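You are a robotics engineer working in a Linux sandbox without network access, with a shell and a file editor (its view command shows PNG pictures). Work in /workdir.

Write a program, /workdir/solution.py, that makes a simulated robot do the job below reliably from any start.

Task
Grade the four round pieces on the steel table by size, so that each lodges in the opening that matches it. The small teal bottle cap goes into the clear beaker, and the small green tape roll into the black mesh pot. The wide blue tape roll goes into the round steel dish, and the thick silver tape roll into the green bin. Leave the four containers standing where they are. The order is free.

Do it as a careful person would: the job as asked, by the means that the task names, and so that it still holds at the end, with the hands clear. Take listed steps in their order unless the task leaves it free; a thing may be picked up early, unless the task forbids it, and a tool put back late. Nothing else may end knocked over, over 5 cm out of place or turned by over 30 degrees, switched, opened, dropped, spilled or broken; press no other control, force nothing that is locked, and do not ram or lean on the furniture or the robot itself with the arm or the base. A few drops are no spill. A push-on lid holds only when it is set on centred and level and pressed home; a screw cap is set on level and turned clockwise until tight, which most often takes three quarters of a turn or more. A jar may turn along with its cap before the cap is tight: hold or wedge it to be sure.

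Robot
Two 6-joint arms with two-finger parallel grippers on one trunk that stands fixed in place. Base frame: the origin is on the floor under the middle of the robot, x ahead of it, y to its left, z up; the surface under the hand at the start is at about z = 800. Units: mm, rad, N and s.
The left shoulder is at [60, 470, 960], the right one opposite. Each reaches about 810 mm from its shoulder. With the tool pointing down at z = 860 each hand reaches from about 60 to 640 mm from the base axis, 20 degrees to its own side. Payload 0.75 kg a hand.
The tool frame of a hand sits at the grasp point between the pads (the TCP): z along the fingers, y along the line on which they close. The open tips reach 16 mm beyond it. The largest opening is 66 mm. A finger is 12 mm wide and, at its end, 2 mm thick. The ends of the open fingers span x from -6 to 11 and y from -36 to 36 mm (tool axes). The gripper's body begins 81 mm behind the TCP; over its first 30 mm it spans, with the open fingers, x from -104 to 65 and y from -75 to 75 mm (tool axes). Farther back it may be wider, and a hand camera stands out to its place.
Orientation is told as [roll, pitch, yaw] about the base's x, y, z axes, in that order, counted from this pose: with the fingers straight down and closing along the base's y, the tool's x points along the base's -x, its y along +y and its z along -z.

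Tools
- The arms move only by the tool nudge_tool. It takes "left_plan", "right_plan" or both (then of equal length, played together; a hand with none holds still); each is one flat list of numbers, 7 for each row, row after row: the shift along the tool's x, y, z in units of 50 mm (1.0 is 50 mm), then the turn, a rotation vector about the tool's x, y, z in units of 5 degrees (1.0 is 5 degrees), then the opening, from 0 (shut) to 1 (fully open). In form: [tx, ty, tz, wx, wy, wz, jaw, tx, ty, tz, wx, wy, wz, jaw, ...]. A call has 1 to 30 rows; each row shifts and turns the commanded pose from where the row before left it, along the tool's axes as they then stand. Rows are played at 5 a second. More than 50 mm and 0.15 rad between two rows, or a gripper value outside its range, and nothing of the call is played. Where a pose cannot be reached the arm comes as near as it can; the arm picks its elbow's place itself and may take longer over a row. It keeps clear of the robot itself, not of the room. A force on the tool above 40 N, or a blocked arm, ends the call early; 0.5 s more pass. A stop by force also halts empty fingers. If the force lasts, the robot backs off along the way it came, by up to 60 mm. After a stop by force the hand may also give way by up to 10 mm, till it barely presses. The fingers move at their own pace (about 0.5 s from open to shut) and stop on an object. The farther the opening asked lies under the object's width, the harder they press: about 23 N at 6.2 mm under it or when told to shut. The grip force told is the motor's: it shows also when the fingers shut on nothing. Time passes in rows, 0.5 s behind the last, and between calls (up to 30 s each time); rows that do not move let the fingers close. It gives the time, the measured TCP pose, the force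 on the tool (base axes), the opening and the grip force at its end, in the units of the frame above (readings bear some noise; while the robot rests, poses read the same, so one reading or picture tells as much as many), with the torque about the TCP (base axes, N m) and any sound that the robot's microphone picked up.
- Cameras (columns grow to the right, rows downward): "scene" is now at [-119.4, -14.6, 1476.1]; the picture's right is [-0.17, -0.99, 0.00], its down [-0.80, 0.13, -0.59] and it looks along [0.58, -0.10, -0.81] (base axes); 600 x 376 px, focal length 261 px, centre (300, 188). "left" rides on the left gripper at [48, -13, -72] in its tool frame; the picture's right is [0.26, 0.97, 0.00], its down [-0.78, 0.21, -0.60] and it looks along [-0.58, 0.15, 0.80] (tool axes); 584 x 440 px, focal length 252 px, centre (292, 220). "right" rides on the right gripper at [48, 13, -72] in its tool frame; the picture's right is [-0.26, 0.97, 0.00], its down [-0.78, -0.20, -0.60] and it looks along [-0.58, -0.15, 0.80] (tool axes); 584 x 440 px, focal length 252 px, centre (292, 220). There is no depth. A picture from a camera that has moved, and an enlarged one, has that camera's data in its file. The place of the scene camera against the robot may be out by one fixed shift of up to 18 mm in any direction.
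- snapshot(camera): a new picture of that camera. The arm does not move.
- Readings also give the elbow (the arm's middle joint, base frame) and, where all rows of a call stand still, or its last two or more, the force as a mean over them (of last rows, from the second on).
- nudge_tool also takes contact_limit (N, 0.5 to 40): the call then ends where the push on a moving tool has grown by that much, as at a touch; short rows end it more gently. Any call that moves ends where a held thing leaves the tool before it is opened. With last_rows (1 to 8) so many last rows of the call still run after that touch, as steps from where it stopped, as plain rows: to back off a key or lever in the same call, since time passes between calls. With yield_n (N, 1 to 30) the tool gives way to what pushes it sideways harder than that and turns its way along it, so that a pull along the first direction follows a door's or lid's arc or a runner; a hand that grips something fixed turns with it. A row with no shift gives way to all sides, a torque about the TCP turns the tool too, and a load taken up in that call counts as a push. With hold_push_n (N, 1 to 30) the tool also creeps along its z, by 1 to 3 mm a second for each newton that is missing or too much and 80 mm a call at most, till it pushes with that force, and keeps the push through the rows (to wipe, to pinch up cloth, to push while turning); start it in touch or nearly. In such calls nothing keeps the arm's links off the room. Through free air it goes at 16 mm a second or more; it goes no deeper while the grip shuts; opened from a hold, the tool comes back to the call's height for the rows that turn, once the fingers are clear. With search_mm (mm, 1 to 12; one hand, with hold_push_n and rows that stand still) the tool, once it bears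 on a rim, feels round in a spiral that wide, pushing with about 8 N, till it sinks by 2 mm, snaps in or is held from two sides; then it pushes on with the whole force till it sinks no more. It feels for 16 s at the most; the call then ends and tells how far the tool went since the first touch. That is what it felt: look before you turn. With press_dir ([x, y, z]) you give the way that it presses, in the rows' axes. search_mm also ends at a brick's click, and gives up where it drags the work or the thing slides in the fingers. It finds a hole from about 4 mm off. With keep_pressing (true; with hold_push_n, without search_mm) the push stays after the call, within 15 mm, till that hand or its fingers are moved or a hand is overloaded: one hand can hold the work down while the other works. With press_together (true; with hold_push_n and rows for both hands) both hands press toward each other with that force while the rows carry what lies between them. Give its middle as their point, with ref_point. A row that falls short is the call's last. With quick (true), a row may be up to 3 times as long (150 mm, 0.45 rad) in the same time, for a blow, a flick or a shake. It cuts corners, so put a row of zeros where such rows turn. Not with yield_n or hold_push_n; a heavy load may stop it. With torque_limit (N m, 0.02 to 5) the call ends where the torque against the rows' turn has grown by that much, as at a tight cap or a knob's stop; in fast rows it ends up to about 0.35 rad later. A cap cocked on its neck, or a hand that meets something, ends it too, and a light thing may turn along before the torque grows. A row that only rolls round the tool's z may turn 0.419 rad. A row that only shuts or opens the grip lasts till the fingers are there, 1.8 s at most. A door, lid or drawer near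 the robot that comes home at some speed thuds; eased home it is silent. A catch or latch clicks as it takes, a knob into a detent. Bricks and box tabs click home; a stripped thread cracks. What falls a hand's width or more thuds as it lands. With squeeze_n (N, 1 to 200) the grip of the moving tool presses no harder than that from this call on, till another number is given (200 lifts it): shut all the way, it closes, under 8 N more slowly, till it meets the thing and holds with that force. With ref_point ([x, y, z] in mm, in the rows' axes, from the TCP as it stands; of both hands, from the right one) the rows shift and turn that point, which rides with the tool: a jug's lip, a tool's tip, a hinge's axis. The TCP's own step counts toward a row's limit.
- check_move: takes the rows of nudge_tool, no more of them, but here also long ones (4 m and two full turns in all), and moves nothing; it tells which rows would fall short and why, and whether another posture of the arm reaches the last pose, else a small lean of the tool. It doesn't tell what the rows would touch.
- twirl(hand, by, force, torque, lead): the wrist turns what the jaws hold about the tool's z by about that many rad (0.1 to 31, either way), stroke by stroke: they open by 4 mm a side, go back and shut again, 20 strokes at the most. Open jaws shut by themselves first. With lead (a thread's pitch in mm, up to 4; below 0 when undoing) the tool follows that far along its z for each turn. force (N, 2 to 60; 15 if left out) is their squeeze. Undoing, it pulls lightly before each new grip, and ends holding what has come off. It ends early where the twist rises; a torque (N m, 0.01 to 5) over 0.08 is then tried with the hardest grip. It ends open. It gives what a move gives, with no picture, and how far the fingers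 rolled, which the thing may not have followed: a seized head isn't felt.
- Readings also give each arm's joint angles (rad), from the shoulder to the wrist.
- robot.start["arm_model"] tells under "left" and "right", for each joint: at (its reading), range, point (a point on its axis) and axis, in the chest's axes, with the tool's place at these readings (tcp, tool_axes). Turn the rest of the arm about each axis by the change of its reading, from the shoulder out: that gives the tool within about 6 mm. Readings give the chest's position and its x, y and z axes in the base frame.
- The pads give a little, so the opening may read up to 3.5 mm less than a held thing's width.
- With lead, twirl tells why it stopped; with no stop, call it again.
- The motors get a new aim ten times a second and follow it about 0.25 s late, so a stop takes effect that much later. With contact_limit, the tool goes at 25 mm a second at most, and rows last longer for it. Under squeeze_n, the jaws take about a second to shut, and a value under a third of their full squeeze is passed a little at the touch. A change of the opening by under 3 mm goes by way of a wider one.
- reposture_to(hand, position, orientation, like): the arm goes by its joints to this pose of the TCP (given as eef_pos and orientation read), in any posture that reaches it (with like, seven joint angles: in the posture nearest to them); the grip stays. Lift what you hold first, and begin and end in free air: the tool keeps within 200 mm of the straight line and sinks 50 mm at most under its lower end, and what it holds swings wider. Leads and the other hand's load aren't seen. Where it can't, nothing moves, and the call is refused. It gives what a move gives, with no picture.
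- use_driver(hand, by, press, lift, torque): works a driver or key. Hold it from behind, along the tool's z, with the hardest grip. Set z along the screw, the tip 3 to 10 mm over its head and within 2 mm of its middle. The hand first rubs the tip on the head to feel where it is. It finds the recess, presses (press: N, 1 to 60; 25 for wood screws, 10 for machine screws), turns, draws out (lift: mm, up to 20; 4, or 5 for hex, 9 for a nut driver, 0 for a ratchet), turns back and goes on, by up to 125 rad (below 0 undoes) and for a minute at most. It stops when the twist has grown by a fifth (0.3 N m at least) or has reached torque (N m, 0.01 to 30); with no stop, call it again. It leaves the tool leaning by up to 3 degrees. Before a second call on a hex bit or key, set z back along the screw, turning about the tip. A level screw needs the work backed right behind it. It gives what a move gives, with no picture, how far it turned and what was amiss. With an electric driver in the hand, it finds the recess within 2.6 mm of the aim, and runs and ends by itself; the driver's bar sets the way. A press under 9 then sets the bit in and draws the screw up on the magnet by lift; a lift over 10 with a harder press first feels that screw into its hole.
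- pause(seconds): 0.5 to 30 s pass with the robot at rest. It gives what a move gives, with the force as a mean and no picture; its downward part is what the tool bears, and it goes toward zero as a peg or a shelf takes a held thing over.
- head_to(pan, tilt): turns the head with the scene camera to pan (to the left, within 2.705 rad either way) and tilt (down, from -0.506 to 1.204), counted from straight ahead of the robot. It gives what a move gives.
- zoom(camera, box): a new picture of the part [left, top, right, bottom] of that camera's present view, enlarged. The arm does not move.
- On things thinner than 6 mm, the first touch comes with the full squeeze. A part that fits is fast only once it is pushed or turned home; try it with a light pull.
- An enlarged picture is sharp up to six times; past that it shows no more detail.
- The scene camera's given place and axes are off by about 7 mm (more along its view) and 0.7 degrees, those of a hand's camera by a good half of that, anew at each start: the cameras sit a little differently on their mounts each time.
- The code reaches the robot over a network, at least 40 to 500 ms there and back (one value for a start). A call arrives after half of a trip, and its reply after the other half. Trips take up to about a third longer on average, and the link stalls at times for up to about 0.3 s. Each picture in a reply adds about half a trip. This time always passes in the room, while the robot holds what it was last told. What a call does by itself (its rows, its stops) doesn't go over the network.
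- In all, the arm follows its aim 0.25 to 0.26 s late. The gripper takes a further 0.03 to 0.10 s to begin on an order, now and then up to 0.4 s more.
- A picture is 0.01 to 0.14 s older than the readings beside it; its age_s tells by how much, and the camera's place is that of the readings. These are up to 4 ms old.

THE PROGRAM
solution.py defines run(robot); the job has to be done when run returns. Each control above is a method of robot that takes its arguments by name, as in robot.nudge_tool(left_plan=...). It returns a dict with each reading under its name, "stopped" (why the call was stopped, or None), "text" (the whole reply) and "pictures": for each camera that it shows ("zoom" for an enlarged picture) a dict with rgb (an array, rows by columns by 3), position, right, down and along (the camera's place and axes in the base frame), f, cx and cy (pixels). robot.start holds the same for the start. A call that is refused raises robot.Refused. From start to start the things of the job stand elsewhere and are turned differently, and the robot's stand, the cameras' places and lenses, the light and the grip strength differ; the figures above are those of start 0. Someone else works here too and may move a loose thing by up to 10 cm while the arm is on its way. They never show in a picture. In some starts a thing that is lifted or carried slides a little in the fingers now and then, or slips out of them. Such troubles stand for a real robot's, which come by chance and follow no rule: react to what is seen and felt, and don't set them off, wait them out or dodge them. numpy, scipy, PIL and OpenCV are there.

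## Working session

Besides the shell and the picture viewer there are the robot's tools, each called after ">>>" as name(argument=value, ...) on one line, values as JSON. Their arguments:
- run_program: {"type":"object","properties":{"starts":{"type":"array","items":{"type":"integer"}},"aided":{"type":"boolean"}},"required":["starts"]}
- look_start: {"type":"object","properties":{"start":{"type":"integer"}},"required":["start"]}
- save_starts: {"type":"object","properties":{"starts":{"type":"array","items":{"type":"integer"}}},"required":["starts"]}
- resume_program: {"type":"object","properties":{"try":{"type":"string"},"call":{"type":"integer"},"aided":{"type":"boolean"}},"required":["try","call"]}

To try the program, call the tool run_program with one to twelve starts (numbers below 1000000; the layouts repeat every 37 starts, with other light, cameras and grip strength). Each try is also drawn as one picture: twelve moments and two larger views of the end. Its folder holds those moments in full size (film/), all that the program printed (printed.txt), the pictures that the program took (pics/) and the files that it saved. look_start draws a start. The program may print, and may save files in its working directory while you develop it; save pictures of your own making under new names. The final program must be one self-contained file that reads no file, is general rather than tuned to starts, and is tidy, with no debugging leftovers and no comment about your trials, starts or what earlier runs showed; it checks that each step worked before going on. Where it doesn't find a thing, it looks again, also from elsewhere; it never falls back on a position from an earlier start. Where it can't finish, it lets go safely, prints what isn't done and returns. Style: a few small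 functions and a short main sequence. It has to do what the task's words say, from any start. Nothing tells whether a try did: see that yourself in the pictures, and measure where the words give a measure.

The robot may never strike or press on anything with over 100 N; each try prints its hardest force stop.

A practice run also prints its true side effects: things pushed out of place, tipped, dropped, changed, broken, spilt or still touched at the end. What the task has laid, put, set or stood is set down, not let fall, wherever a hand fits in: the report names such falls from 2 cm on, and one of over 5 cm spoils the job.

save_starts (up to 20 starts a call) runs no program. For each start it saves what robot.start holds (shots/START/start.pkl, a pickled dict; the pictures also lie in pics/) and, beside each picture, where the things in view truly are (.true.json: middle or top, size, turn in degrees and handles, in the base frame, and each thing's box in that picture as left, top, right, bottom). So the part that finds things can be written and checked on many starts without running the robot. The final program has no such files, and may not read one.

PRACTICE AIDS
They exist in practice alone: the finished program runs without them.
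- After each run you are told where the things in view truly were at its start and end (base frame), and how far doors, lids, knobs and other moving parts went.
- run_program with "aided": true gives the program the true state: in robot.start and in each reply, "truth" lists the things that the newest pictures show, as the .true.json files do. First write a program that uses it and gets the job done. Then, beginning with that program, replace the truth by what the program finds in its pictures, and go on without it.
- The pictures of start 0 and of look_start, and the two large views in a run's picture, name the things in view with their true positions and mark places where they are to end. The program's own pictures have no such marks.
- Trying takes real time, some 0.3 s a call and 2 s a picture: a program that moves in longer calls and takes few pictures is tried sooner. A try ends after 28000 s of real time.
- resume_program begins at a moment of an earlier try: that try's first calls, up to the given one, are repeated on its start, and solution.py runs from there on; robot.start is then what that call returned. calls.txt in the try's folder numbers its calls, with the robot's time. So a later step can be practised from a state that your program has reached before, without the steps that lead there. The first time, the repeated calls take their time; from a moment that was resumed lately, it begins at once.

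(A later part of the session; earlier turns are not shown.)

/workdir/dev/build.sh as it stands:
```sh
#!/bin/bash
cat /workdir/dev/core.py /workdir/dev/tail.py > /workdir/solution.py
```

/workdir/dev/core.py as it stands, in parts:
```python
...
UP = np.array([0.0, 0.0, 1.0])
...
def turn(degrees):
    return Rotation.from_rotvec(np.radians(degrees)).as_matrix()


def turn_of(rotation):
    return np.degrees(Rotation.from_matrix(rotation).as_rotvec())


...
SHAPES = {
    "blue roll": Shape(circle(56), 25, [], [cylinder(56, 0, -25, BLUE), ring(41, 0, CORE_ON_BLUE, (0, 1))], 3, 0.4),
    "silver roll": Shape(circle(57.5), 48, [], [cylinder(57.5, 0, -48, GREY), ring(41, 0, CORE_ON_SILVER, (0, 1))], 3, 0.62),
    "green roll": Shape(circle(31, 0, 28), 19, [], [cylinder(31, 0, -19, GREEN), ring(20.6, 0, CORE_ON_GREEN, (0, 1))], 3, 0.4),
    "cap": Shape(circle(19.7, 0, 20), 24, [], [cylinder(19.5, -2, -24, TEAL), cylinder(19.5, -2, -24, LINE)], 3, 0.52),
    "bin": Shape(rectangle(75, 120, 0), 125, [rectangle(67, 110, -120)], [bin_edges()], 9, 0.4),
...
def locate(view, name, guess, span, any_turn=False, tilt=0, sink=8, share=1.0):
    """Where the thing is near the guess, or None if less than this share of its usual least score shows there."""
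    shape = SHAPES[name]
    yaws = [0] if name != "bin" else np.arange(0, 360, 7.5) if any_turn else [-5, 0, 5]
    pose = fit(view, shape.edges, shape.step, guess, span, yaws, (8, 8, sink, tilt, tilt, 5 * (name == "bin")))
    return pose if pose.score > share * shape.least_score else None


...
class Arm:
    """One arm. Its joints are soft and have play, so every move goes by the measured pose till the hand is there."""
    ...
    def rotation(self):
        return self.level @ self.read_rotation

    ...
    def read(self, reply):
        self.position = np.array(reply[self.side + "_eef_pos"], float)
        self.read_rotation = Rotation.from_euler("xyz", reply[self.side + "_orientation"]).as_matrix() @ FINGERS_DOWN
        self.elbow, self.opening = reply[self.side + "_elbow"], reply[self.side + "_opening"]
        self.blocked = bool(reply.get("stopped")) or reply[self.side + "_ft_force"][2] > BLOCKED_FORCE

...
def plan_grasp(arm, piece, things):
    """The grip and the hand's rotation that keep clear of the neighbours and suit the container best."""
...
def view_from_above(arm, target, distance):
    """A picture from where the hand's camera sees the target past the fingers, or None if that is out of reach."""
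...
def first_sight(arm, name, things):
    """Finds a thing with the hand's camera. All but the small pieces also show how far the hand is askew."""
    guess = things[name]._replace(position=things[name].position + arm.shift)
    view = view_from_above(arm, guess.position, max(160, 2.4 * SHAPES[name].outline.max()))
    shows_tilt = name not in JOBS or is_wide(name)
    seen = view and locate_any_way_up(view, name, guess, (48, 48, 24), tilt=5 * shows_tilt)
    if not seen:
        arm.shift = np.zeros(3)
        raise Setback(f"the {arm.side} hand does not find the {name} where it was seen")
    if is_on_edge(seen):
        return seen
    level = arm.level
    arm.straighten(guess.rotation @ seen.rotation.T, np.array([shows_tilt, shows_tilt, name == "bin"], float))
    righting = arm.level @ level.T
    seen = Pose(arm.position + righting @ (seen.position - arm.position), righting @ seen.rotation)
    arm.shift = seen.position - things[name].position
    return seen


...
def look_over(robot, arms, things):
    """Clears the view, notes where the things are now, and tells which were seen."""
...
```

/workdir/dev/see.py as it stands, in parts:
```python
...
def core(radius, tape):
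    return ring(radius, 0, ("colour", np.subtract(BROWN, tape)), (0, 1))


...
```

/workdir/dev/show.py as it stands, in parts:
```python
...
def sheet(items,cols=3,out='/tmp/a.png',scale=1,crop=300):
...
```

```bash
cd /workdir; cp dev/core.py dev/core_v5.py
python3 - <<'E'
p='dev/core.py'; s=open(p).read()
old="""    view = view_from_above(arm, guess.position, max(160, 2.4 * SHAPES[name].outline.max()))
"""
new="""    view = view_from_above(arm, guess.position, max(160, 2.7 * np.linalg.norm(SHAPES[name].outline[0])))
"""
assert old in s; s=s.replace(old,new); open(p,'w').write(s)
E
bash dev/build.sh; cat dev/lg.sh; sed -n 1,60p dev/show.py; ls runs | tail -14
```

```text
#!/bin/bash
# usage: lg.sh run t0 t1 [all]
if [ -z "$4" ]; then F="fit scene\|fingers\|nudge\|plan_grasp"; else F="fingers\|plan_grasp\|fit scene"; fi
sed 's/  */ /g; s/\[ /[/g; s/ \]/]/g; s/ score//; s/ fit hand//; s/ [0-9.]*s$//' /workdir/runs/$1/log.txt | awk -v a=${2:-0} -v b=${3:-9999} '$1>=a && $1<=b' | grep -v "$F" | cut -c1-160
import sys,pickle,glob,json
from core import *
from PIL import Image
def pics(run): return sorted(f for f in glob.glob(run+'/pics/*.png') if not f.split('/')[-1].startswith('000_'))
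def load(run,e,P=None):
    P=P or pics(run);rd=lambda i:np.array(Image.open(P[i-1]).convert('RGB'))
    i=e['index'];rgb=np.vstack([np.hstack([rd(i),rd(i+1)]),np.hstack([rd(i+2),rd(i+3)])]) if e['big'] else rd(i)
    v=View(dict(rgb=rgb,position=e['origin'],right=e['axes'][0],down=e['axes'][1],along=e['axes'][2],f=e['f'],cx=e['centre'][0]+.5,cy=e['centre'][1]+.5))
    v.clear=np.float32(cv2.imdecode(e['clear'],0));v.rgb=rgb;return v
def draw(im,v,edges,pose,col):
    for ed in edges:
        P=placed(ed.points,pose);d=P-v.origin
        side=1*((d*(ed.face@pose.rotation.T)).sum(1)<=0)-((d*(ed.other@pose.rotation.T)).sum(1)<0)
        l=d@v.axes.T;uv=v.centre+v.f*l[:,:2]/np.maximum(l[:,2:],5)
        for (a,b),s in zip(uv,side):
            if s and 0<=a<im.shape[1] and 0<=b<im.shape[0]: cv2.circle(im,(int(a*8),int(b*8)),(14 if v.clear[int(b),int(a)] else 5),col,-1,cv2.LINE_AA,3)
def sheet(items,cols=3,out='/tmp/a.png',scale=1,crop=300):
    ims=[]
    for run,i in items:
        L=[e for e in pickle.load(open(run+'/log.pkl','rb')) if e['index']==i];v=load(run,L[-1]);im=(255*(v.rgb/255)**.75).astype('uint8');txt='%s pic%d'%(run.split('/')[-1],i)
        for e in L:
            if e['name']=='fingers':continue
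            v.clear=np.float32(cv2.imdecode(e['clear'],0));draw(im,v,SHAPES[e['name']].edges,Pose(*e['result']),(255,0,0) if e['name'] not in JOBS else (255,255,0));txt+=' %s %.2f'%(e['name'][:5],e['result'][2])
        im=cv2.resize(im,(584,366),interpolation=cv2.INTER_AREA) if L[-1]['big'] and cols>1 else im
        if cols>1: im=im[:crop]
        im=im.copy();cv2.putText(im,txt,(3,im.shape[0]-6),0,.45,(0,255,255),1);ims.append(im)
    while len(ims)%cols:ims.append(ims[0]*0)
    M=np.vstack([np.hstack(ims[k:k+cols]) for k in range(0,len(ims),cols)]);Image.fromarray(cv2.resize(M,None,fx=scale,fy=scale,interpolation=cv2.INTER_AREA)).save(out)
if __name__=='__main__':
    items=[]
    for a in sys.argv[2:]:
        r,l=a.split(':');items+=[('/workdir/runs/'+r,int(i)) for i in l.split(',')]
    sheet(items,int(sys.argv[1]))
018_start8
019_start13
020_start111
020_start112
020_start113
020_start114
020_start115
020_start116
020_start117
020_start118
020_start119
020_start120
020_start121
020_start122
```

>>> run_program(starts=[118,120,121,123,124,125,126,127,128,129,130], aided=true)

```text
start 118: the program ran to its end; ended at 263 s after 181 calls; force stops 0; side effects: none; picture: runs/021_start118/film.png
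truly, at the start (base frame, mm): lid middle [350.0, 22.0, 812.0], turned -90.0 degrees; lab beaker middle [460.0, 78.0, 847.0], turned 82.0 degrees; insulating tape middle [319.0, -95.0, 809.0], turned 68.0 degrees; pen pot middle [552.0, -65.0, 849.0], turned 174.0 degrees; masking tape middle [389.0, 241.0, 812.0], turned -161.0 degrees; steel parts dish middle [633.0, 187.0, 821.0], turned 84.0 degrees; duct tape middle [330.0, -386.0, 824.0], turned -103.0 degrees; green parts bin middle [629.0, -350.0, 862.0], turned 63.0 degrees
truly, at the end (base frame, mm): lid middle [459.0, 77.0, 816.0], turned -90.0 degrees; lab beaker middle [458.0, 77.0, 847.0], turned 82.0 degrees; insulating tape middle [557.0, -57.0, 813.0], turned -44.0 degrees; pen pot middle [553.0, -59.0, 849.0], turned 173.0 degrees; masking tape middle [630.0, 180.0, 826.0], turned 150.0 degrees; steel parts dish middle [630.0, 184.0, 821.0], turned 85.0 degrees; duct tape middle [634.0, -347.0, 828.0], turned -75.0 degrees; green parts bin middle [629.0, -350.0, 862.0], turned 63.0 degrees
clock 262 real 598 calls 181

start 120: the program ran to its end; ended at 319 s after 175 calls; force stops 0; side effects: none; picture: runs/021_start120/film.png
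truly, at the start (base frame, mm): lid middle [350.0, 161.0, 812.0], turned -90.0 degrees; lab beaker middle [470.0, 173.0, 847.0], turned -90.0 degrees; insulating tape middle [357.0, -19.0, 809.0], turned -46.0 degrees; pen pot middle [477.0, 75.0, 849.0], turned 2.0 degrees; masking tape middle [335.0, 301.0, 812.0], turned 98.0 degrees; steel parts dish middle [499.0, 312.0, 821.0], turned -85.0 degrees; duct tape middle [324.0, -185.0, 824.0], turned 24.0 degrees; green parts bin middle [516.0, -168.0, 862.0], turned 10.0 degrees
truly, at the end (base frame, mm): lid middle [471.0, 173.0, 816.0], turned -77.0 degrees; lab beaker middle [470.0, 173.0, 847.0], turned -90.0 degrees; insulating tape middle [473.0, 74.0, 813.0], turned 24.0 degrees; pen pot middle [477.0, 75.0, 849.0], turned 3.0 degrees; masking tape middle [501.0, 310.0, 826.0], turned 114.0 degrees; steel parts dish middle [499.0, 312.0, 821.0], turned -85.0 degrees; duct tape middle [514.0, -200.0, 828.0], turned -1.0 degrees; green parts bin middle [516.0, -168.0, 862.0], turned 10.0 degrees
clock 316 real 657 calls 175

start 121: the program ran to its end; ended at 264 s after 180 calls; force stops 0; side effects: none; picture: runs/021_start121/film.png
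truly, at the start (base frame, mm): lid middle [350.0, -1.0, 812.0], turned -90.0 degrees; lab beaker middle [596.0, 20.0, 847.0], turned -32.0 degrees; insulating tape middle [340.0, -111.0, 809.0], turned 126.0 degrees; pen pot middle [452.0, -31.0, 849.0], turned -106.0 degrees; masking tape middle [422.0, 140.0, 812.0], turned 145.0 degrees; steel parts dish middle [621.0, 255.0, 821.0], turned 5.0 degrees; duct tape middle [373.0, -446.0, 824.0], turned -172.0 degrees; green parts bin middle [624.0, -350.0, 862.0], turned -89.0 degrees
truly, at the end (base frame, mm): lid middle [606.0, 13.0, 816.0], turned -70.0 degrees; lab beaker middle [596.0, 19.0, 847.0], turned -32.0 degrees; insulating tape middle [456.0, -31.0, 813.0], turned 46.0 degrees; pen pot middle [455.0, -32.0, 849.0], turned -108.0 degrees; masking tape middle [621.0, 258.0, 826.0], turned 147.0 degrees; steel parts dish middle [621.0, 255.0, 821.0], turned 5.0 degrees; duct tape middle [634.0, -347.0, 828.0], turned -104.0 degrees; green parts bin middle [624.0, -350.0, 862.0], turned -89.0 degrees
clock 264 real 604 calls 180

start 123: the program ran to its end; ended at 321 s after 210 calls; force stops 0; side effects: none; picture: runs/021_start123/film.png
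truly, at the start (base frame, mm): lid middle [300.0, -12.0, 812.0], turned -90.0 degrees; lab beaker middle [531.0, -78.0, 847.0], turned -67.0 degrees; insulating tape middle [299.0, -108.0, 809.0], turned 125.0 degrees; pen pot middle [402.0, -86.0, 849.0], turned -79.0 degrees; masking tape middle [268.0, 161.0, 812.0], turned -3.0 degrees; steel parts dish middle [454.0, 247.0, 821.0], turned 100.0 degrees; duct tape middle [270.0, -335.0, 824.0], turned -79.0 degrees; green parts bin middle [506.0, -332.0, 862.0], turned 107.0 degrees
truly, at the end (base frame, mm): lab beaker middle [532.0, -80.0, 847.0], turned -66.0 degrees; insulating tape middle [406.0, -83.0, 813.0], turned 29.0 degrees; pen pot middle [402.0, -83.0, 849.0], turned -78.0 degrees; masking tape middle [455.0, 252.0, 826.0], turned 22.0 degrees; steel parts dish middle [454.0, 247.0, 821.0], turned 100.0 degrees; duct tape middle [543.0, -318.0, 828.0], turned 0.0 degrees; green parts bin middle [506.0, -332.0, 862.0], turned 107.0 degrees
clock 321 real 678 calls 210

start 124: the program ran to its end; ended at 314 s after 196 calls; force stops 0; side effects: none; picture: runs/021_start124/film.png
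truly, at the start (base frame, mm): lid middle [300.0, 3.0, 812.0], turned -90.0 degrees; lab beaker middle [521.0, -44.0, 847.0], turned 6.0 degrees; insulating tape middle [246.0, -108.0, 809.0], turned 83.0 degrees; pen pot middle [392.0, -91.0, 849.0], turned -170.0 degrees; masking tape middle [308.0, 188.0, 812.0], turned -102.0 degrees; steel parts dish middle [603.0, 155.0, 821.0], turned 43.0 degrees; duct tape middle [299.0, -365.0, 824.0], turned -82.0 degrees; green parts bin middle [529.0, -338.0, 862.0], turned -34.0 degrees
truly, at the end (base frame, mm): lab beaker middle [522.0, -46.0, 847.0], turned 6.0 degrees; insulating tape middle [395.0, -90.0, 813.0], turned 4.0 degrees; pen pot middle [392.0, -92.0, 849.0], turned -171.0 degrees; masking tape middle [604.0, 157.0, 826.0], turned -96.0 degrees; steel parts dish middle [603.0, 155.0, 821.0], turned 43.0 degrees; duct tape middle [523.0, -353.0, 828.0], turned -149.0 degrees; green parts bin middle [529.0, -338.0, 862.0], turned -34.0 degrees
clock 312 real 706 calls 196

start 125: the program ran to its end; ended at 258 s after 185 calls; force stops 0; side effects: none; picture: runs/021_start125/film.png
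truly, at the start (base frame, mm): lid middle [350.0, -42.0, 812.0], turned -90.0 degrees; lab beaker middle [583.0, -33.0, 847.0], turned 150.0 degrees; insulating tape middle [343.0, -120.0, 809.0], turned 135.0 degrees; pen pot middle [454.0, -163.0, 849.0], turned -18.0 degrees; masking tape middle [341.0, 120.0, 812.0], turned -47.0 degrees; steel parts dish middle [543.0, 154.0, 821.0], turned -176.0 degrees; duct tape middle [344.0, -448.0, 824.0], turned 44.0 degrees; green parts bin middle [534.0, -345.0, 862.0], turned 1.0 degrees
truly, at the end (base frame, mm): lab beaker middle [580.0, -31.0, 847.0], turned 150.0 degrees; insulating tape middle [453.0, -162.0, 813.0], turned 13.0 degrees; pen pot middle [454.0, -163.0, 849.0], turned -18.0 degrees; masking tape middle [545.0, 157.0, 826.0], turned -39.0 degrees; steel parts dish middle [543.0, 154.0, 821.0], turned -176.0 degrees; duct tape middle [542.0, -379.0, 828.0], turned 13.0 degrees; green parts bin middle [534.0, -345.0, 862.0], turned 1.0 degrees
Setback: the silver roll is no longer under the hand.
clock 257 real 597 calls 185

start 126: the program ran to its end; ended at 252 s after 172 calls; force stops 0; side effects: none; picture: runs/021_start126/film.png
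truly, at the start (base frame, mm): lid middle [300.0, 50.0, 812.0], turned -90.0 degrees; lab beaker middle [397.0, 74.0, 847.0], turned -162.0 degrees; insulating tape middle [277.0, -116.0, 809.0], turned 174.0 degrees; pen pot middle [507.0, -49.0, 849.0], turned -131.0 degrees; masking tape middle [277.0, 231.0, 812.0], turned -151.0 degrees; steel parts dish middle [578.0, 162.0, 821.0], turned 84.0 degrees; duct tape middle [296.0, -286.0, 824.0], turned -10.0 degrees; green parts bin middle [508.0, -323.0, 862.0], turned 82.0 degrees
truly, at the end (base frame, mm): lid middle [395.0, 74.0, 816.0], turned -95.0 degrees; lab beaker middle [397.0, 75.0, 847.0], turned -162.0 degrees; insulating tape middle [506.0, -46.0, 813.0], turned 71.0 degrees; pen pot middle [508.0, -49.0, 849.0], turned -131.0 degrees; masking tape middle [578.0, 166.0, 826.0], turned -134.0 degrees; steel parts dish middle [578.0, 162.0, 821.0], turned 84.0 degrees; duct tape middle [525.0, -328.0, 828.0], turned 31.0 degrees; green parts bin middle [508.0, -323.0, 862.0], turned 82.0 degrees
clock 251 real 585 calls 172

start 127: the program ran to its end; ended at 381 s after 217 calls; force stops 0; side effects: none; picture: runs/021_start127/film.png
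truly, at the start (base frame, mm): lid middle [400.0, 14.0, 812.0], turned -90.0 degrees; lab beaker middle [527.0, 109.0, 847.0], turned 83.0 degrees; insulating tape middle [413.0, -81.0, 809.0], turned -151.0 degrees; pen pot middle [639.0, -45.0, 849.0], turned 164.0 degrees; masking tape middle [441.0, 233.0, 812.0], turned -8.0 degrees; steel parts dish middle [710.0, 126.0, 821.0], turned -43.0 degrees; duct tape middle [383.0, -316.0, 824.0], turned -112.0 degrees; green parts bin middle [594.0, -425.0, 862.0], turned -176.0 degrees
truly, at the end (base frame, mm): lid middle [530.0, 109.0, 816.0], turned -74.0 degrees; lab beaker middle [527.0, 109.0, 847.0], turned 83.0 degrees; insulating tape middle [647.0, -40.0, 813.0], turned 163.0 degrees; pen pot middle [646.0, -42.0, 849.0], turned 166.0 degrees; masking tape middle [714.0, 123.0, 826.0], turned -42.0 degrees; steel parts dish middle [710.0, 126.0, 821.0], turned -43.0 degrees; duct tape middle [597.0, -455.0, 828.0], turned -170.0 degrees; green parts bin middle [594.0, -425.0, 862.0], turned -176.0 degrees
Setback: the silver roll is no longer under the hand.
clock 378 real 796 calls 217

start 128: the program ran to its end; ended at 321 s after 232 calls; force stops 0; side effects: none; picture: runs/021_start128/film.png
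truly, at the start (base frame, mm): lid middle [300.0, -57.0, 812.0], turned -90.0 degrees; lab beaker middle [525.0, -141.0, 847.0], turned -106.0 degrees; insulating tape middle [301.0, -142.0, 809.0], turned 14.0 degrees; pen pot middle [443.0, -26.0, 849.0], turned -57.0 degrees; masking tape middle [288.0, 92.0, 812.0], turned 13.0 degrees; steel parts dish middle [464.0, 227.0, 821.0], turned 89.0 degrees; duct tape middle [298.0, -421.0, 824.0], turned 17.0 degrees; green parts bin middle [543.0, -482.0, 862.0], turned 7.0 degrees
truly, at the end (base frame, mm): lab beaker middle [524.0, -141.0, 847.0], turned -107.0 degrees; insulating tape middle [442.0, -25.0, 813.0], turned -78.0 degrees; pen pot middle [443.0, -26.0, 849.0], turned -57.0 degrees; masking tape middle [464.0, 233.0, 826.0], turned 45.0 degrees; steel parts dish middle [464.0, 228.0, 821.0], turned 89.0 degrees; duct tape middle [546.0, -479.0, 828.0], turned 13.0 degrees; green parts bin middle [544.0, -482.0, 862.0], turned 7.0 degrees
Setback: the silver roll did not go down into the bin.
clock 321 real 734 calls 232

start 129: the program ran to its end; ended at 274 s after 178 calls; force stops 0; side effects: none; picture: runs/021_start129/film.png
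truly, at the start (base frame, mm): lid middle [350.0, 114.0, 812.0], turned -90.0 degrees; lab beaker middle [560.0, 122.0, 847.0], turned 73.0 degrees; insulating tape middle [331.0, 17.0, 809.0], turned -45.0 degrees; pen pot middle [448.0, 72.0, 849.0], turned 64.0 degrees; masking tape middle [356.0, 212.0, 812.0], turned 79.0 degrees; steel parts dish middle [520.0, 264.0, 821.0], turned -90.0 degrees; duct tape middle [334.0, -149.0, 824.0], turned -69.0 degrees; green parts bin middle [532.0, -173.0, 862.0], turned 4.0 degrees
truly, at the end (base frame, mm): lid middle [569.0, 117.0, 816.0], turned -89.0 degrees; lab beaker middle [560.0, 122.0, 847.0], turned 73.0 degrees; insulating tape middle [452.0, 69.0, 813.0], turned 57.0 degrees; pen pot middle [449.0, 72.0, 849.0], turned 65.0 degrees; masking tape middle [520.0, 267.0, 826.0], turned 97.0 degrees; steel parts dish middle [520.0, 264.0, 821.0], turned -90.0 degrees; duct tape middle [526.0, -181.0, 828.0], turned -98.0 degrees; green parts bin middle [532.0, -173.0, 862.0], turned 4.0 degrees
clock 273 real 609 calls 178

start 130: the program ran to its end; ended at 248 s after 173 calls; force stops 0; side effects: none; picture: runs/021_start130/film.png
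truly, at the start (base frame, mm): lid middle [350.0, -52.0, 812.0], turned -90.0 degrees; lab beaker middle [593.0, -39.0, 847.0], turned 8.0 degrees; insulating tape middle [431.0, -45.0, 809.0], turned -139.0 degrees; pen pot middle [538.0, -153.0, 849.0], turned -9.0 degrees; masking tape middle [356.0, 97.0, 812.0], turned -49.0 degrees; steel parts dish middle [581.0, 161.0, 821.0], turned -135.0 degrees; duct tape middle [331.0, -429.0, 824.0], turned -27.0 degrees; green parts bin middle [547.0, -389.0, 862.0], turned -165.0 degrees
truly, at the end (base frame, mm): lab beaker middle [596.0, -43.0, 847.0], turned 9.0 degrees; insulating tape middle [543.0, -152.0, 813.0], turned 154.0 degrees; pen pot middle [539.0, -153.0, 849.0], turned -9.0 degrees; masking tape middle [580.0, 165.0, 826.0], turned -44.0 degrees; steel parts dish middle [581.0, 161.0, 821.0], turned -135.0 degrees; duct tape middle [553.0, -428.0, 828.0], turned -41.0 degrees; green parts bin middle [547.0, -389.0, 862.0], turned -165.0 degrees
clock 247 real 596 calls 173
```

```bash
cd /workdir; for s in 118 120 121 123 124 125 126 127 128 129 130; do echo "== $s"; grep -h "CHECK bin\|first_sight bin" -A0 runs/021_start$s/log.txt | sed 's/  */ /g; s/\[ /[/g; s/ \]/]/g' | grep CHECK | sed 's/grip.*want/want/' | cut -c1-150;  grep -h "fit hand.* bin " runs/021_start$s/log.txt | head -1 | sed 's/  */ /g; s/\[ /[/g; s/ \]/]/g'|cut -c1-150; grep -h "shift" runs/021_start$s/log.txt | head -1| sed 's/  */ /g; s/\[ /[/g; s/ \]/]/g' | cut -c1-100; done
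```

```text
== 118
 45.8 #28 CHECK bin want [1.5 2.8 -86.3] believed [1. 3.9 42.6] ERROR [2. -0.9 3.4]
 17.6 #9 fit hand pic5 bin score 0.51 [629.4 -362.5 922.6] moved [1.3 -7.3 -2.4] vs true [0.4 -12.5 -2.4] 0.2s
 17.6 #9 shift [13.6 -1. 6.1] skew [1.6 -2.9 -1.] mount [7.7 3. -8.8]
== 120
 62.6 #33 CHECK bin want [2.3 -35.1 -77.8] believed [4.6 -34.8 50.7] ERROR [-2.6 3.8 -1.7]
 21.1 #9 fit hand pic5 bin score 0.57 [520. -169. 916.3] moved [1.5 -19.2 -8.7] vs true [4. -1. -8.7] 0.1s
 21.1 #9 shift [11.3 -13.9 -2.4] skew [0.9 -2.4 -1.8] mount [3.8 1.3 -10.3]
== 121
 46.8 #29 CHECK bin want [-0. 3.2 -79.1] believed [-0.1 3. 39.] ERROR [8.1 2. 6.]
 18.2 #9 fit hand pic5 bin score 0.60 [628.2 -353.3 921.6] moved [16.5 -31. -3.4] vs true [4.2 -3.3 -3.4] 0.2s
 18.2 #9 shift [26.2 -31.5 2.8] skew [0.5 -2.2 -1.7] mount [3.6 0.6 -0.6]
== 123
 51.2 #34 CHECK bin want [32.1 15.2 -96.] believed [35.9 10.9 34.9] ERROR [1.1 0.1 -3.9]
 17.6 #9 fit hand pic5 bin score 0.63 [505.1 -337.3 922.] moved [4.8 -8.3 -3.] vs true [-0.9 -5.3 -3.] 0.2s
 17.6 #9 shift [16.6 -9.5 1.3] skew [1. -2.1 -4.5] mount [4. 1.8 -7.4]
== 124
 58.5 #36 CHECK bin want [-9.8 -14.5 -91.1] believed [-10.2 -15.5 34.8] ERROR [1.2 -2.5 0.2]
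 18.4 #9 fit hand pic5 bin score 0.62 [530.8 -342.9 923.9] moved [10. -21. -1.1] vs true [1.8 -4.9 -1.1] 0.1s
 18.4 #9 shift [19.1 -28. 1.9] skew [-1.5 -1.4 -0.9] mount [7.8 0.2 -5.]
== 125
 68.2 #47 CHECK bin want [4.6 -34.8 -96.] believed [1.8 -35.8 34.] ERROR [3.2 0.8 -1.]
 17.8 #11 fit hand pic5 bin score 0.58 [542. -348.8 925.1] moved [13.2 -0.5 0.1] vs true [8. -3.8 0.1] 0.1s
 17.8 #11 shift [16.5 11.4 3.8] skew [0.5 -1.4 3.5] mount [-3.7 -1.8 2.7]
== 126
 49.1 #33 CHECK bin want [17.3 -2.5 -90.] believed [15.3 -2.6 37.6] ERROR [1.7 -0.4 -0.6]
 17.0 #9 fit hand pic5 bin score 0.62 [507.4 -334.4 924.9] moved [-21.9 -18.3 -0.1] vs true [-0.6 -11.4 -0.1] 0.1s
 17.0 #9 shift [-15.9 -18.2 2.1] skew [0.6 -1.2 -2.4] mount [-3.3 3.9 -2.4]
== 127
 93.4 #49 CHECK bin want [2.6 -34.9 -93.4] believed [1.9 -34.5 35.2] ERROR [1.1 7.5 0.8]
 21.9 #10 fit hand pic5 bin score 0.59 [607.5 -435.4 929.9] moved [3.1 -38. 4.9] vs true [13.5 -10.4 4.9] 0.1s
 21.9 #10 shift [2.8 -28.1 4.6] skew [-0.4 0.2 4.6] mount [7. 5.4 -5.1]
== 128
 42.6 #28 CHECK bin want [0. 0. -90.] believed [-0.9 -0.3 32.2] ERROR [19.9 6.3 -8.2]
116.3 #79 CHECK bin want [0. 0. -90.] believed [0.5 -0. 33.6] ERROR [0.5 2. -2.6]
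 16.7 #9 fit hand pic5 bin score 0.51 [545.3 -476.7 909.] moved [-22.8 41. -16.] vs true [2.3 5.3 -16.] 0.1s
 16.7 #9 shift [-4.9 42.1 -8.7] skew [0.2 -3.8 1.4] mount [-3.9 2.3 9.9]
== 129
 55.4 #35 CHECK bin want [-1.8 -17.7 -75.9] believed [2.3 -16.2 52.4] ERROR [-5.3 -0.8 6.6]
 18.9 #9 fit hand pic5 bin score 0.56 [541.4 -162.8 928.8] moved [-1.3 17.8 3.8] vs true [9.4 10.2 3.8] 0.2s
 18.9 #9 shift [1.3 32.2 11.6] skew [1.4 -2.4 1.9] mount [4.7 3. -4.3]
== 130
 45.7 #30 CHECK bin want [5.9 -34.6 -94.4] believed [6.3 -33.1 35.6] ERROR [1.7 -3.9 2.4]
 17.2 #9 fit hand pic5 bin score 0.57 [548.1 -400.2 918.9] moved [10. 0.9 -6.1] vs true [1.1 -11.2 -6.1] 0.1s
 17.2 #9 shift [25.3 12.2 1.8] skew [2.2 -3.2 -0.6] mount [3.1 -1.9 -4.6]
```

```bash
cd /workdir; bash dev/lg.sh 021_start128 0 75 all
```

```text
 4.1 #2 nudge l 12 [219.8 402.4 1123.7] [-0.9 -0.3 0.] F [7.8 -5.5 8.] open 66.0 grip 0.0 
 6.1 #3 nudge r 7 [219.7 -400.1 1122.6] [0.3 -0.6 0.] F [7.6 3.4 6.5] open 66.0 grip 0.0 
 6.1 #3 survey
 6.1 #7 plan right 6.0 lean 0.0
 6.1 #7 first_sight bin
 16.7 #8 nudge r 9 [440.3 -520.6 1195.5] [0.2 -14.2 -5.7] F [-12.1 2.3 -13.] open 66.0 grip 0.1 
 16.7 #9 pic5 bin 0.51 [545.3 -476.7 909.] moved [-22.8 41. -16.] vs true [2.3 5.3 -16.]
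 16.7 #9 shift [-4.9 42.1 -8.7] skew [0.2 -3.8 1.4] mount [-3.9 2.3 9.9]
 16.7 #9 first_sight silver roll
 19.4 #10 nudge r 9 [304.6 -420.9 984.5] [0.7 3.4 12.8] F [11.4 1.8 3.1] open 66.0 grip 0.0 
 19.4 #11 pic6 silver roll 0.84 [303.1 -419.4 843.] moved [-9.8 -11.7 3.6] vs true [5.1 1.6 -5.]
 19.4 #11 pic6 silver roll 0.23 [329. -415. 851.] moved [16. -7.4 2.2] vs true [31. 6. 3.]
 19.4 #11 shift [-16.5 30. -5.] skew [0.2 -3.1 1.4] mount [-1.4 1.4 4.7]
 19.4 #11 pick silver roll
 19.4 #11 plan right 6.0 lean 0.0
 22.0 #12 nudge r 3 [293.9 -373.6 981.8] [-0.2 2. 10.4] F [-3.3 -1.9 0.8] open 46.9 grip 0.1 
 22.0 #12 home_in silver roll
 23.3 #13 nudge r 4 [298.4 -370.8 937.5] [-0.8 4. 10.4] F [1. -0.6 5.6] open 46.9 grip 0.0 
 24.7 #14 nudge r 4 [295.4 -371.8 897.6] [-0.9 3.4 10.3] F [1. -1.3 5.9] open 46.9 grip 0.0 
 25.6 #15 nudge r 2 [296.1 -371.4 888.8] [-0.9 2.7 10.3] F [0.7 1.7 7.3] open 46.9 grip 0.0 
 25.6 #16 pic7 silver roll 0.78 [298.3 -423.3 847.1] moved [-3.1 -3.6 4.2] vs true [0.3 -2.3 -0.9]
 27.0 #17 nudge r 2 [292.6 -377.5 875.2] [-0.8 2.7 10.3] F [1.1 1.9 6.6] open 46.9 grip 0.0 
 27.0 #18 pic8 silver roll 0.77 [298. -423.4 847.3] moved [-0.2 -0.1 0.2] vs true [0. -2.4 -0.7]
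 27.0 #18 homed silver roll goal [292.2 -375.6 841.3] off [-0.4 1.3 -33.9]
 28.6 #19 nudge r 4 [292.5 -375.9 864.] [-0.8 3.2 10.4] F [1. -1.3 7.3] open 46.9 grip 0.2 
 30.0 #20 nudge r 4 [292.5 -374.5 851.8] [-0.8 3.2 10.4] F [0.7 -0.2 7.4] open 46.9 grip 0.0 
 31.2 #21 nudge r 3 [291.6 -375.3 840.9] [-0.9 2.9 10.4] F [1.3 0.1 7.1] open 46.9 grip 0.0 
 32.5 #22 nudge r 3 [291.2 -375.6 840.2] [-1. 3. 10.4] F [-0.9 -2.5 6.2] open 18.9 grip 28.1 
 32.5 #22 place
 32.5 #22 carry
 35.7 #23 nudge r 12 [294.1 -375.3 989.9] [-0.7 2.7 10.3] F [2.6 -0.5 -10.9] open 18.9 grip 28.1 
 40.3 #24 nudge r 20 [569.6 -425.7 991.3] [-1.2 3. -3.] F [-24.7 -3. -8.8] open 18.9 grip 28.6 
 40.3 #24 home_in bin
 41.2 #25 nudge r 2 [567.9 -428.2 989.1] [-0.9 3.7 -3.7] F [19.6 1.9 2.1] open 18.9 grip 27.4 
 41.2 #26 pic9 silver roll 0.65 [563.9 -475.5 996.7] moved [1.9 0.4 1.4] vs true [0.9 -0.5 -1.3]
 41.2 #26 pic9 bin 0.28 [559.1 -477.9 915.6] moved [-4.1 -2.2 -0.7] vs true [16.1 4.1 -9.4]
 42.6 #27 nudge r 2 [566.2 -428.9 965.2] [-0.7 3.5 -3.8] F [27.3 3.7 1.6] open 18.9 grip 28.2 
 42.6 #28 pic10 silver roll 0.66 [561.9 -476.2 972.5] moved [-0.1 0. -0.1] vs true [-0.1 -0.2 -0.5]
 42.6 #28 pic10 bin 0.25 [562.4 -477.1 914.7] moved [-0.8 -1.4 -1.6] vs true [19.4 4.9 -10.3]
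 42.6 #28 homed bin goal [566.6 -428.5 843.] off [0.5 0.3 -122.1]
 42.6 #28 CHECK bin grip [2.2 -47.5 -7.3] want [0. 0. -90.] believed [-0.9 -0.3 32.2] ERROR [19.9 6.3 -8.2]
 45.0 #33 nudge r 4 [567.2 -429.2 961.7] [-0.5 2.1 -3.5] F [21. 2. 5.6] open 18.6 grip 27.9 
 46.4 #34 nudge r 4 [567.5 -429.6 955.4] [-0.5 2.4 -3.4] F [-4.2 -0.1 9.6] open 18.4 grip 28.3 
 47.8 #35 nudge r 4 [569.8 -430.4 951.5] [-0.4 1.6 -3.6] F [5.3 -1.3 17.2] open 18.6 grip 27.7 
 47.8 #35 SETBACK place the silver roll did not go down into the bin
 47.8 #35 put_back
 49.4 #36 nudge r 5 [570.4 -429. 1009.5] [-0.2 1.7 -3.4] F [-25. -2.4 -10.4] open 18.6 grip 27.9 
 53.9 #37 nudge r 20 [290.1 -374.9 1001.4] [0. 4.3 11.] F [12.3 3.8 -0.8] open 18.4 grip 28.7 
 55.3 #38 nudge r 4 [288.9 -375.2 990.4] [-0.9 3.5 10.5] F [11.4 3.8 1.] open 18.4 grip 27.8 
 56.6 #39 nudge r 4 [291.5 -375.7 979.] [-1. 3.1 10.] F [-0.8 1.3 3.9] open 18.4 grip 28.7 
 58.0 #40 nudge r 4 [291.9 -376.5 966.3] [-0.8 2.8 10.] F [-1.2 1. 3.7] open 18.4 grip 27.8 
 59.4 #41 nudge r 4 [291.1 -375. 954.7] [-0.9 3. 10.5] F [0.3 -0.3 4.7] open 18.4 grip 28.1 
 60.7 #42 nudge r 4 [290.5 -375.1 943.1] [-0.9 3. 10.6] F [-0.4 1. 4.9] open 18.4 grip 27.5 
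 62.1 #43 nudge r 4 [291.5 -375.8 931.7] [-0.6 3.1 10.2] F [-0.1 1.4 4.7] open 18.4 grip 28.4 
 63.5 #44 nudge r 4 [291. -374.4 919.] [-0.6 2.9 10.6] F [0.7 -1. 4.8] open 18.4 grip 27.5 
 64.8 #45 nudge r 4 [290.8 -375.6 906.6] [-1. 3.4 10.7] F [0. 0.2 5.4] open 18.4 grip 27.8 
 66.2 #46 nudge r 4 [292. -376.2 894.2] [-0.8 3. 10.3] F [1.2 0. 5.2] open 18.4 grip 27.9 
 67.5 #47 nudge r 4 [292.1 -375.7 882.2] [-0.9 2.7 10.3] F [1.1 -1.1 5.7] open 18.4 grip 27.7 
 68.9 #48 nudge r 4 [289.9 -375.9 870.2] [-1. 3. 10.3] F [-0.2 -0.3 5.3] open 18.4 grip 27.8 
 70.3 #49 nudge r 4 [292. -376.6 858.7] [-0.6 3. 10.3] F [0.3 1.3 4.5] open 18.4 grip 27.7 
 71.6 #50 nudge r 4 [293.5 -374.6 847.4] [-0.5 2.9 10.4] F [2. -0.8 7.5] open 18.4 grip 28.0 
 72.8 #51 nudge r 3 [291.3 -374.8 840.7] [-0.9 3. 10.5] F [3.9 0. 7.3] open 18.2 grip 28.0 
 75.0 #52 nudge r 3 [291.2 -374.7 840.4] [-0.8 3. 10.6] F [1.4 2. -0.3] open 46.9 grip 0.0 
```

```bash
cd /workdir/dev; python3 - <<'E'
from show import *
sheet([('/workdir/runs/021_start128',5),('/workdir/runs/021_start118',5),('/workdir/runs/021_start120',5),('/workdir/runs/021_start127',5)],2,crop=260,scale=1.4)
E
```

```text
(no output)
```

View /tmp/a.png

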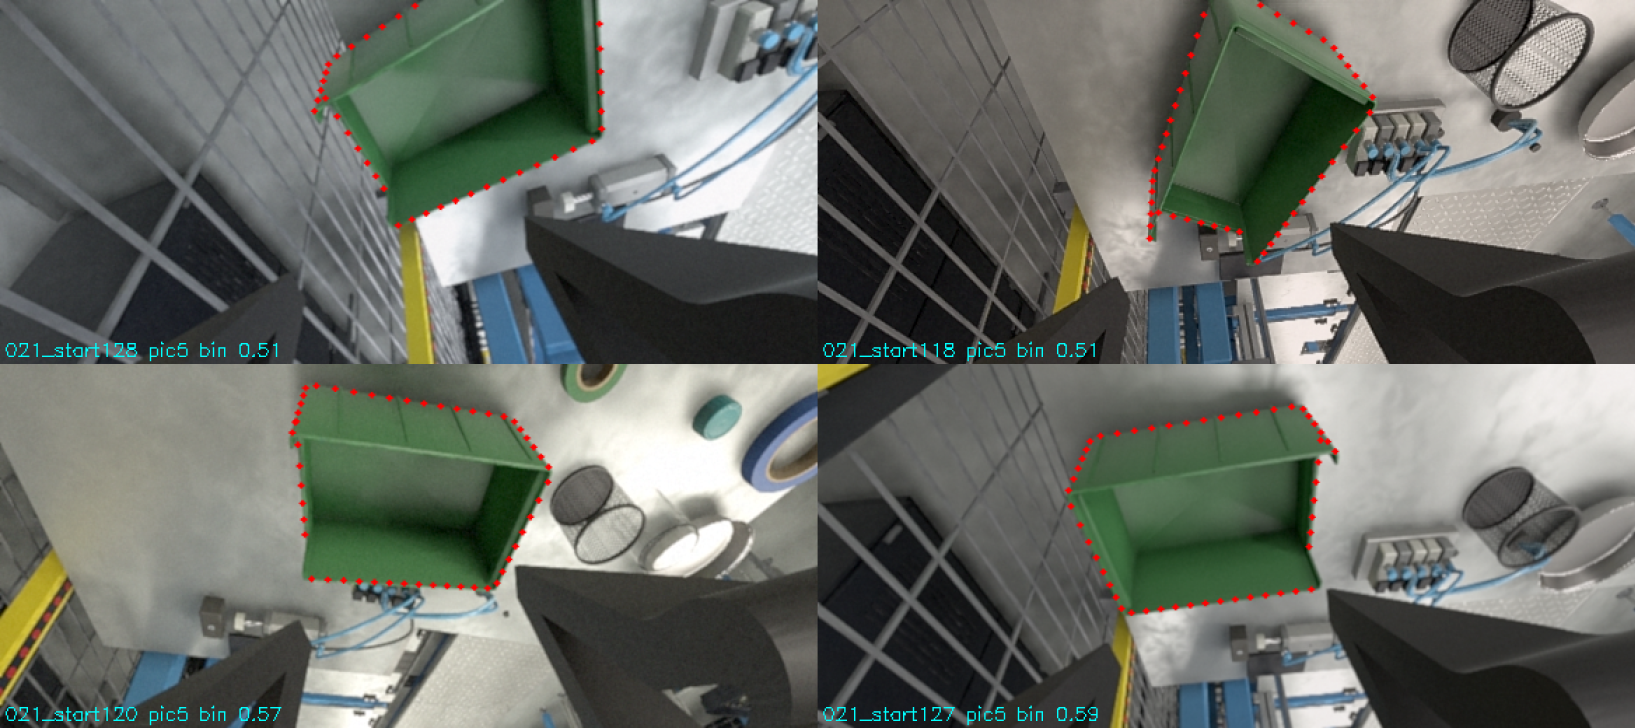

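```bash
cd /workdir; cat > dev/t_binaim.py <<'E'

def run(robot):
    arms = [Arm(robot, side) for side in ("left", "right")]
    robot.head_to(pan=-0.15, tilt=0.85)
    things = {}
    look_over(robot, arms, things)
    arm = min(arms, key=lambda arm: plan_grasp(arm, "silver roll", things)[0])
    guess = things["bin"]
    t = [t for t in robot.start["truth"] if t["name"] == "green parts bin"][0]
    true = np.r_[t["centre"][:2], 925]
    out = "f%d " % robot.start["pictures"][arm.side]["f"]
    for down, distance in ((0, 380), (62, 440), (125, 490), (125, 420)):
        view = view_from_above(arm, guess.position - down * UP, distance)
        if view is None:
            out += "| none "; continue
        seen = locate(view, "bin", guess, (48, 48, 24), tilt=5, share=0)
        righting = guess.rotation @ seen.rotation.T
        tilt = turn_of(righting) @ arm.heading
        righting = turn(arm.heading @ (tilt * (1, 1, 0)))
        p = arm.position + righting @ (seen.position - arm.position)
        out += "| %.2f t %.1f %.1f e %d %d %d " % (seen.score, *tilt[:2], *np.round(p - true))
    print(out)
E
cat dev/core.py dev/t_binaim.py > solution.py
```

```text
(no output)
```

>>> run_program(starts=[128,118,120,121,127,129], aided=true)

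```text
start 128: the program ran to its end; ended at 23 s after 15 calls; force stops 0; side effects: none; picture: runs/022_start128/film.png
truly, at the start (base frame, mm): lid middle [300.0, -57.0, 812.0], turned -90.0 degrees; lab beaker middle [525.0, -141.0, 847.0], turned -106.0 degrees; insulating tape middle [301.0, -142.0, 809.0], turned 14.0 degrees; pen pot middle [443.0, -26.0, 849.0], turned -57.0 degrees; masking tape middle [288.0, 92.0, 812.0], turned 13.0 degrees; steel parts dish middle [464.0, 227.0, 821.0], turned 89.0 degrees; duct tape middle [298.0, -421.0, 824.0], turned 17.0 degrees; green parts bin middle [543.0, -482.0, 862.0], turned 7.0 degrees
truly, at the end (base frame, mm): lid middle [300.0, -57.0, 812.0], turned -90.0 degrees; lab beaker middle [525.0, -141.0, 847.0], turned -106.0 degrees; insulating tape middle [301.0, -142.0, 809.0], turned 14.0 degrees; pen pot middle [443.0, -26.0, 849.0], turned -57.0 degrees; masking tape middle [288.0, 92.0, 812.0], turned 13.0 degrees; steel parts dish middle [464.0, 227.0, 821.0], turned 89.0 degrees; duct tape middle [298.0, -421.0, 824.0], turned 17.0 degrees; green parts bin middle [543.0, -482.0, 862.0], turned 7.0 degrees
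f251 | 0.52 t -0.2 -4.2 e 22 1 -9 | 0.53 t -0.4 -4.0 e 20 -1 -10 | 0.51 t -0.1 -3.2 e 15 0 -10 | 0.51 t -0.8 -4.2 e 13 -3 -4

start 118: the program ran to its end; ended at 24 s after 15 calls; force stops 0; side effects: none; picture: runs/022_start118/film.png
truly, at the start (base frame, mm): lid middle [350.0, 22.0, 812.0], turned -90.0 degrees; lab beaker middle [460.0, 78.0, 847.0], turned 82.0 degrees; insulating tape middle [319.0, -95.0, 809.0], turned 68.0 degrees; pen pot middle [552.0, -65.0, 849.0], turned 174.0 degrees; masking tape middle [389.0, 241.0, 812.0], turned -161.0 degrees; steel parts dish middle [633.0, 187.0, 821.0], turned 84.0 degrees; duct tape middle [330.0, -386.0, 824.0], turned -103.0 degrees; green parts bin middle [629.0, -350.0, 862.0], turned 63.0 degrees
truly, at the end (base frame, mm): lid middle [350.0, 22.0, 812.0], turned -90.0 degrees; lab beaker middle [460.0, 78.0, 847.0], turned 82.0 degrees; insulating tape middle [319.0, -95.0, 809.0], turned 68.0 degrees; pen pot middle [552.0, -65.0, 849.0], turned 174.0 degrees; masking tape middle [389.0, 241.0, 812.0], turned -161.0 degrees; steel parts dish middle [633.0, 187.0, 821.0], turned 84.0 degrees; duct tape middle [330.0, -386.0, 824.0], turned -103.0 degrees; green parts bin middle [629.0, -350.0, 862.0], turned 63.0 degrees
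f251 | 0.50 t 1.9 -2.3 e 8 -3 5 | 0.51 t 2.0 -2.2 e 2 -4 4 | 0.50 t 1.4 -1.9 e 2 -9 5 | 0.51 t 2.8 -3.5 e 10 1 6

start 120: the program ran to its end; ended at 34 s after 17 calls; force stops 0; side effects: none; picture: runs/022_start120/film.png
truly, at the start (base frame, mm): lid middle [350.0, 161.0, 812.0], turned -90.0 degrees; lab beaker middle [470.0, 173.0, 847.0], turned -90.0 degrees; insulating tape middle [357.0, -19.0, 809.0], turned -46.0 degrees; pen pot middle [477.0, 75.0, 849.0], turned 2.0 degrees; masking tape middle [335.0, 301.0, 812.0], turned 98.0 degrees; steel parts dish middle [499.0, 312.0, 821.0], turned -85.0 degrees; duct tape middle [324.0, -185.0, 824.0], turned 24.0 degrees; green parts bin middle [516.0, -168.0, 862.0], turned 10.0 degrees
truly, at the end (base frame, mm): lid middle [350.0, 161.0, 812.0], turned -90.0 degrees; lab beaker middle [470.0, 173.0, 847.0], turned -90.0 degrees; insulating tape middle [357.0, -19.0, 809.0], turned -46.0 degrees; pen pot middle [477.0, 75.0, 849.0], turned 2.0 degrees; masking tape middle [335.0, 301.0, 812.0], turned 98.0 degrees; steel parts dish middle [499.0, 312.0, 821.0], turned -85.0 degrees; duct tape middle [324.0, -185.0, 824.0], turned 24.0 degrees; green parts bin middle [516.0, -168.0, 862.0], turned 10.0 degrees
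f251 | 0.58 t -0.2 -3.2 e 19 5 0 | 0.57 t 0.2 -2.9 e 16 7 -1 | 0.57 t -0.1 -2.8 e 16 6 0 | 0.55 t -0.5 -3.3 e 14 3 1

start 121: the program ran to its end; ended at 25 s after 15 calls; force stops 0; side effects: none; picture: runs/022_start121/film.png
truly, at the start (base frame, mm): lid middle [350.0, -1.0, 812.0], turned -90.0 degrees; lab beaker middle [596.0, 20.0, 847.0], turned -32.0 degrees; insulating tape middle [340.0, -111.0, 809.0], turned 126.0 degrees; pen pot middle [452.0, -31.0, 849.0], turned -106.0 degrees; masking tape middle [422.0, 140.0, 812.0], turned 145.0 degrees; steel parts dish middle [621.0, 255.0, 821.0], turned 5.0 degrees; duct tape middle [373.0, -446.0, 824.0], turned -172.0 degrees; green parts bin middle [624.0, -350.0, 862.0], turned -89.0 degrees
truly, at the end (base frame, mm): lid middle [350.0, -1.0, 812.0], turned -90.0 degrees; lab beaker middle [596.0, 20.0, 847.0], turned -32.0 degrees; insulating tape middle [340.0, -111.0, 809.0], turned 126.0 degrees; pen pot middle [452.0, -31.0, 849.0], turned -106.0 degrees; masking tape middle [422.0, 140.0, 812.0], turned 145.0 degrees; steel parts dish middle [621.0, 255.0, 821.0], turned 5.0 degrees; duct tape middle [373.0, -446.0, 824.0], turned -172.0 degrees; green parts bin middle [624.0, -350.0, 862.0], turned -89.0 degrees
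f251 | 0.61 t -0.9 -1.8 e 27 -4 -5 | 0.61 t -0.3 0.8 e 11 -4 -15 | 0.62 t 0.8 -1.4 e 7 4 1 | 0.63 t -1.3 -0.0 e 11 -6 -7

start 127: the program ran to its end; ended at 31 s after 16 calls; force stops 0; side effects: none; picture: runs/022_start127/film.png
truly, at the start (base frame, mm): lid middle [400.0, 14.0, 812.0], turned -90.0 degrees; lab beaker middle [527.0, 109.0, 847.0], turned 83.0 degrees; insulating tape middle [413.0, -81.0, 809.0], turned -151.0 degrees; pen pot middle [639.0, -45.0, 849.0], turned 164.0 degrees; masking tape middle [441.0, 233.0, 812.0], turned -8.0 degrees; steel parts dish middle [710.0, 126.0, 821.0], turned -43.0 degrees; duct tape middle [383.0, -316.0, 824.0], turned -112.0 degrees; green parts bin middle [594.0, -425.0, 862.0], turned -176.0 degrees
truly, at the end (base frame, mm): lid middle [400.0, 14.0, 812.0], turned -90.0 degrees; lab beaker middle [527.0, 109.0, 847.0], turned 83.0 degrees; insulating tape middle [413.0, -81.0, 809.0], turned -151.0 degrees; pen pot middle [639.0, -45.0, 849.0], turned 164.0 degrees; masking tape middle [441.0, 233.0, 812.0], turned -8.0 degrees; steel parts dish middle [710.0, 126.0, 821.0], turned -43.0 degrees; duct tape middle [383.0, -316.0, 824.0], turned -112.0 degrees; green parts bin middle [594.0, -425.0, 862.0], turned -176.0 degrees
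f251 | 0.59 t -0.3 0.3 e 11 -12 5 | 0.59 t 0.2 -0.1 e 15 -13 4 | 0.59 t 0.3 0.0 e 15 -13 3 | 0.56 t 1.2 0.4 e 9 -6 1

start 129: the program ran to its end; ended at 27 s after 15 calls; force stops 0; side effects: none; picture: runs/022_start129/film.png
truly, at the start (base frame, mm): lid middle [350.0, 114.0, 812.0], turned -90.0 degrees; lab beaker middle [560.0, 122.0, 847.0], turned 73.0 degrees; insulating tape middle [331.0, 17.0, 809.0], turned -45.0 degrees; pen pot middle [448.0, 72.0, 849.0], turned 64.0 degrees; masking tape middle [356.0, 212.0, 812.0], turned 79.0 degrees; steel parts dish middle [520.0, 264.0, 821.0], turned -90.0 degrees; duct tape middle [334.0, -149.0, 824.0], turned -69.0 degrees; green parts bin middle [532.0, -173.0, 862.0], turned 4.0 degrees
truly, at the end (base frame, mm): lid middle [350.0, 114.0, 812.0], turned -90.0 degrees; lab beaker middle [560.0, 122.0, 847.0], turned 73.0 degrees; insulating tape middle [331.0, 17.0, 809.0], turned -45.0 degrees; pen pot middle [448.0, 72.0, 849.0], turned 64.0 degrees; masking tape middle [356.0, 212.0, 812.0], turned 79.0 degrees; steel parts dish middle [520.0, 264.0, 821.0], turned -90.0 degrees; duct tape middle [334.0, -149.0, 824.0], turned -69.0 degrees; green parts bin middle [532.0, -173.0, 862.0], turned 4.0 degrees
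f251 | 0.56 t -0.7 -1.2 e 16 8 4 | 0.56 t 1.6 -3.1 e 19 23 12 | 0.57 t 1.3 -0.4 e 7 14 5 | 0.53 t -0.9 -2.0 e 16 8 4
```

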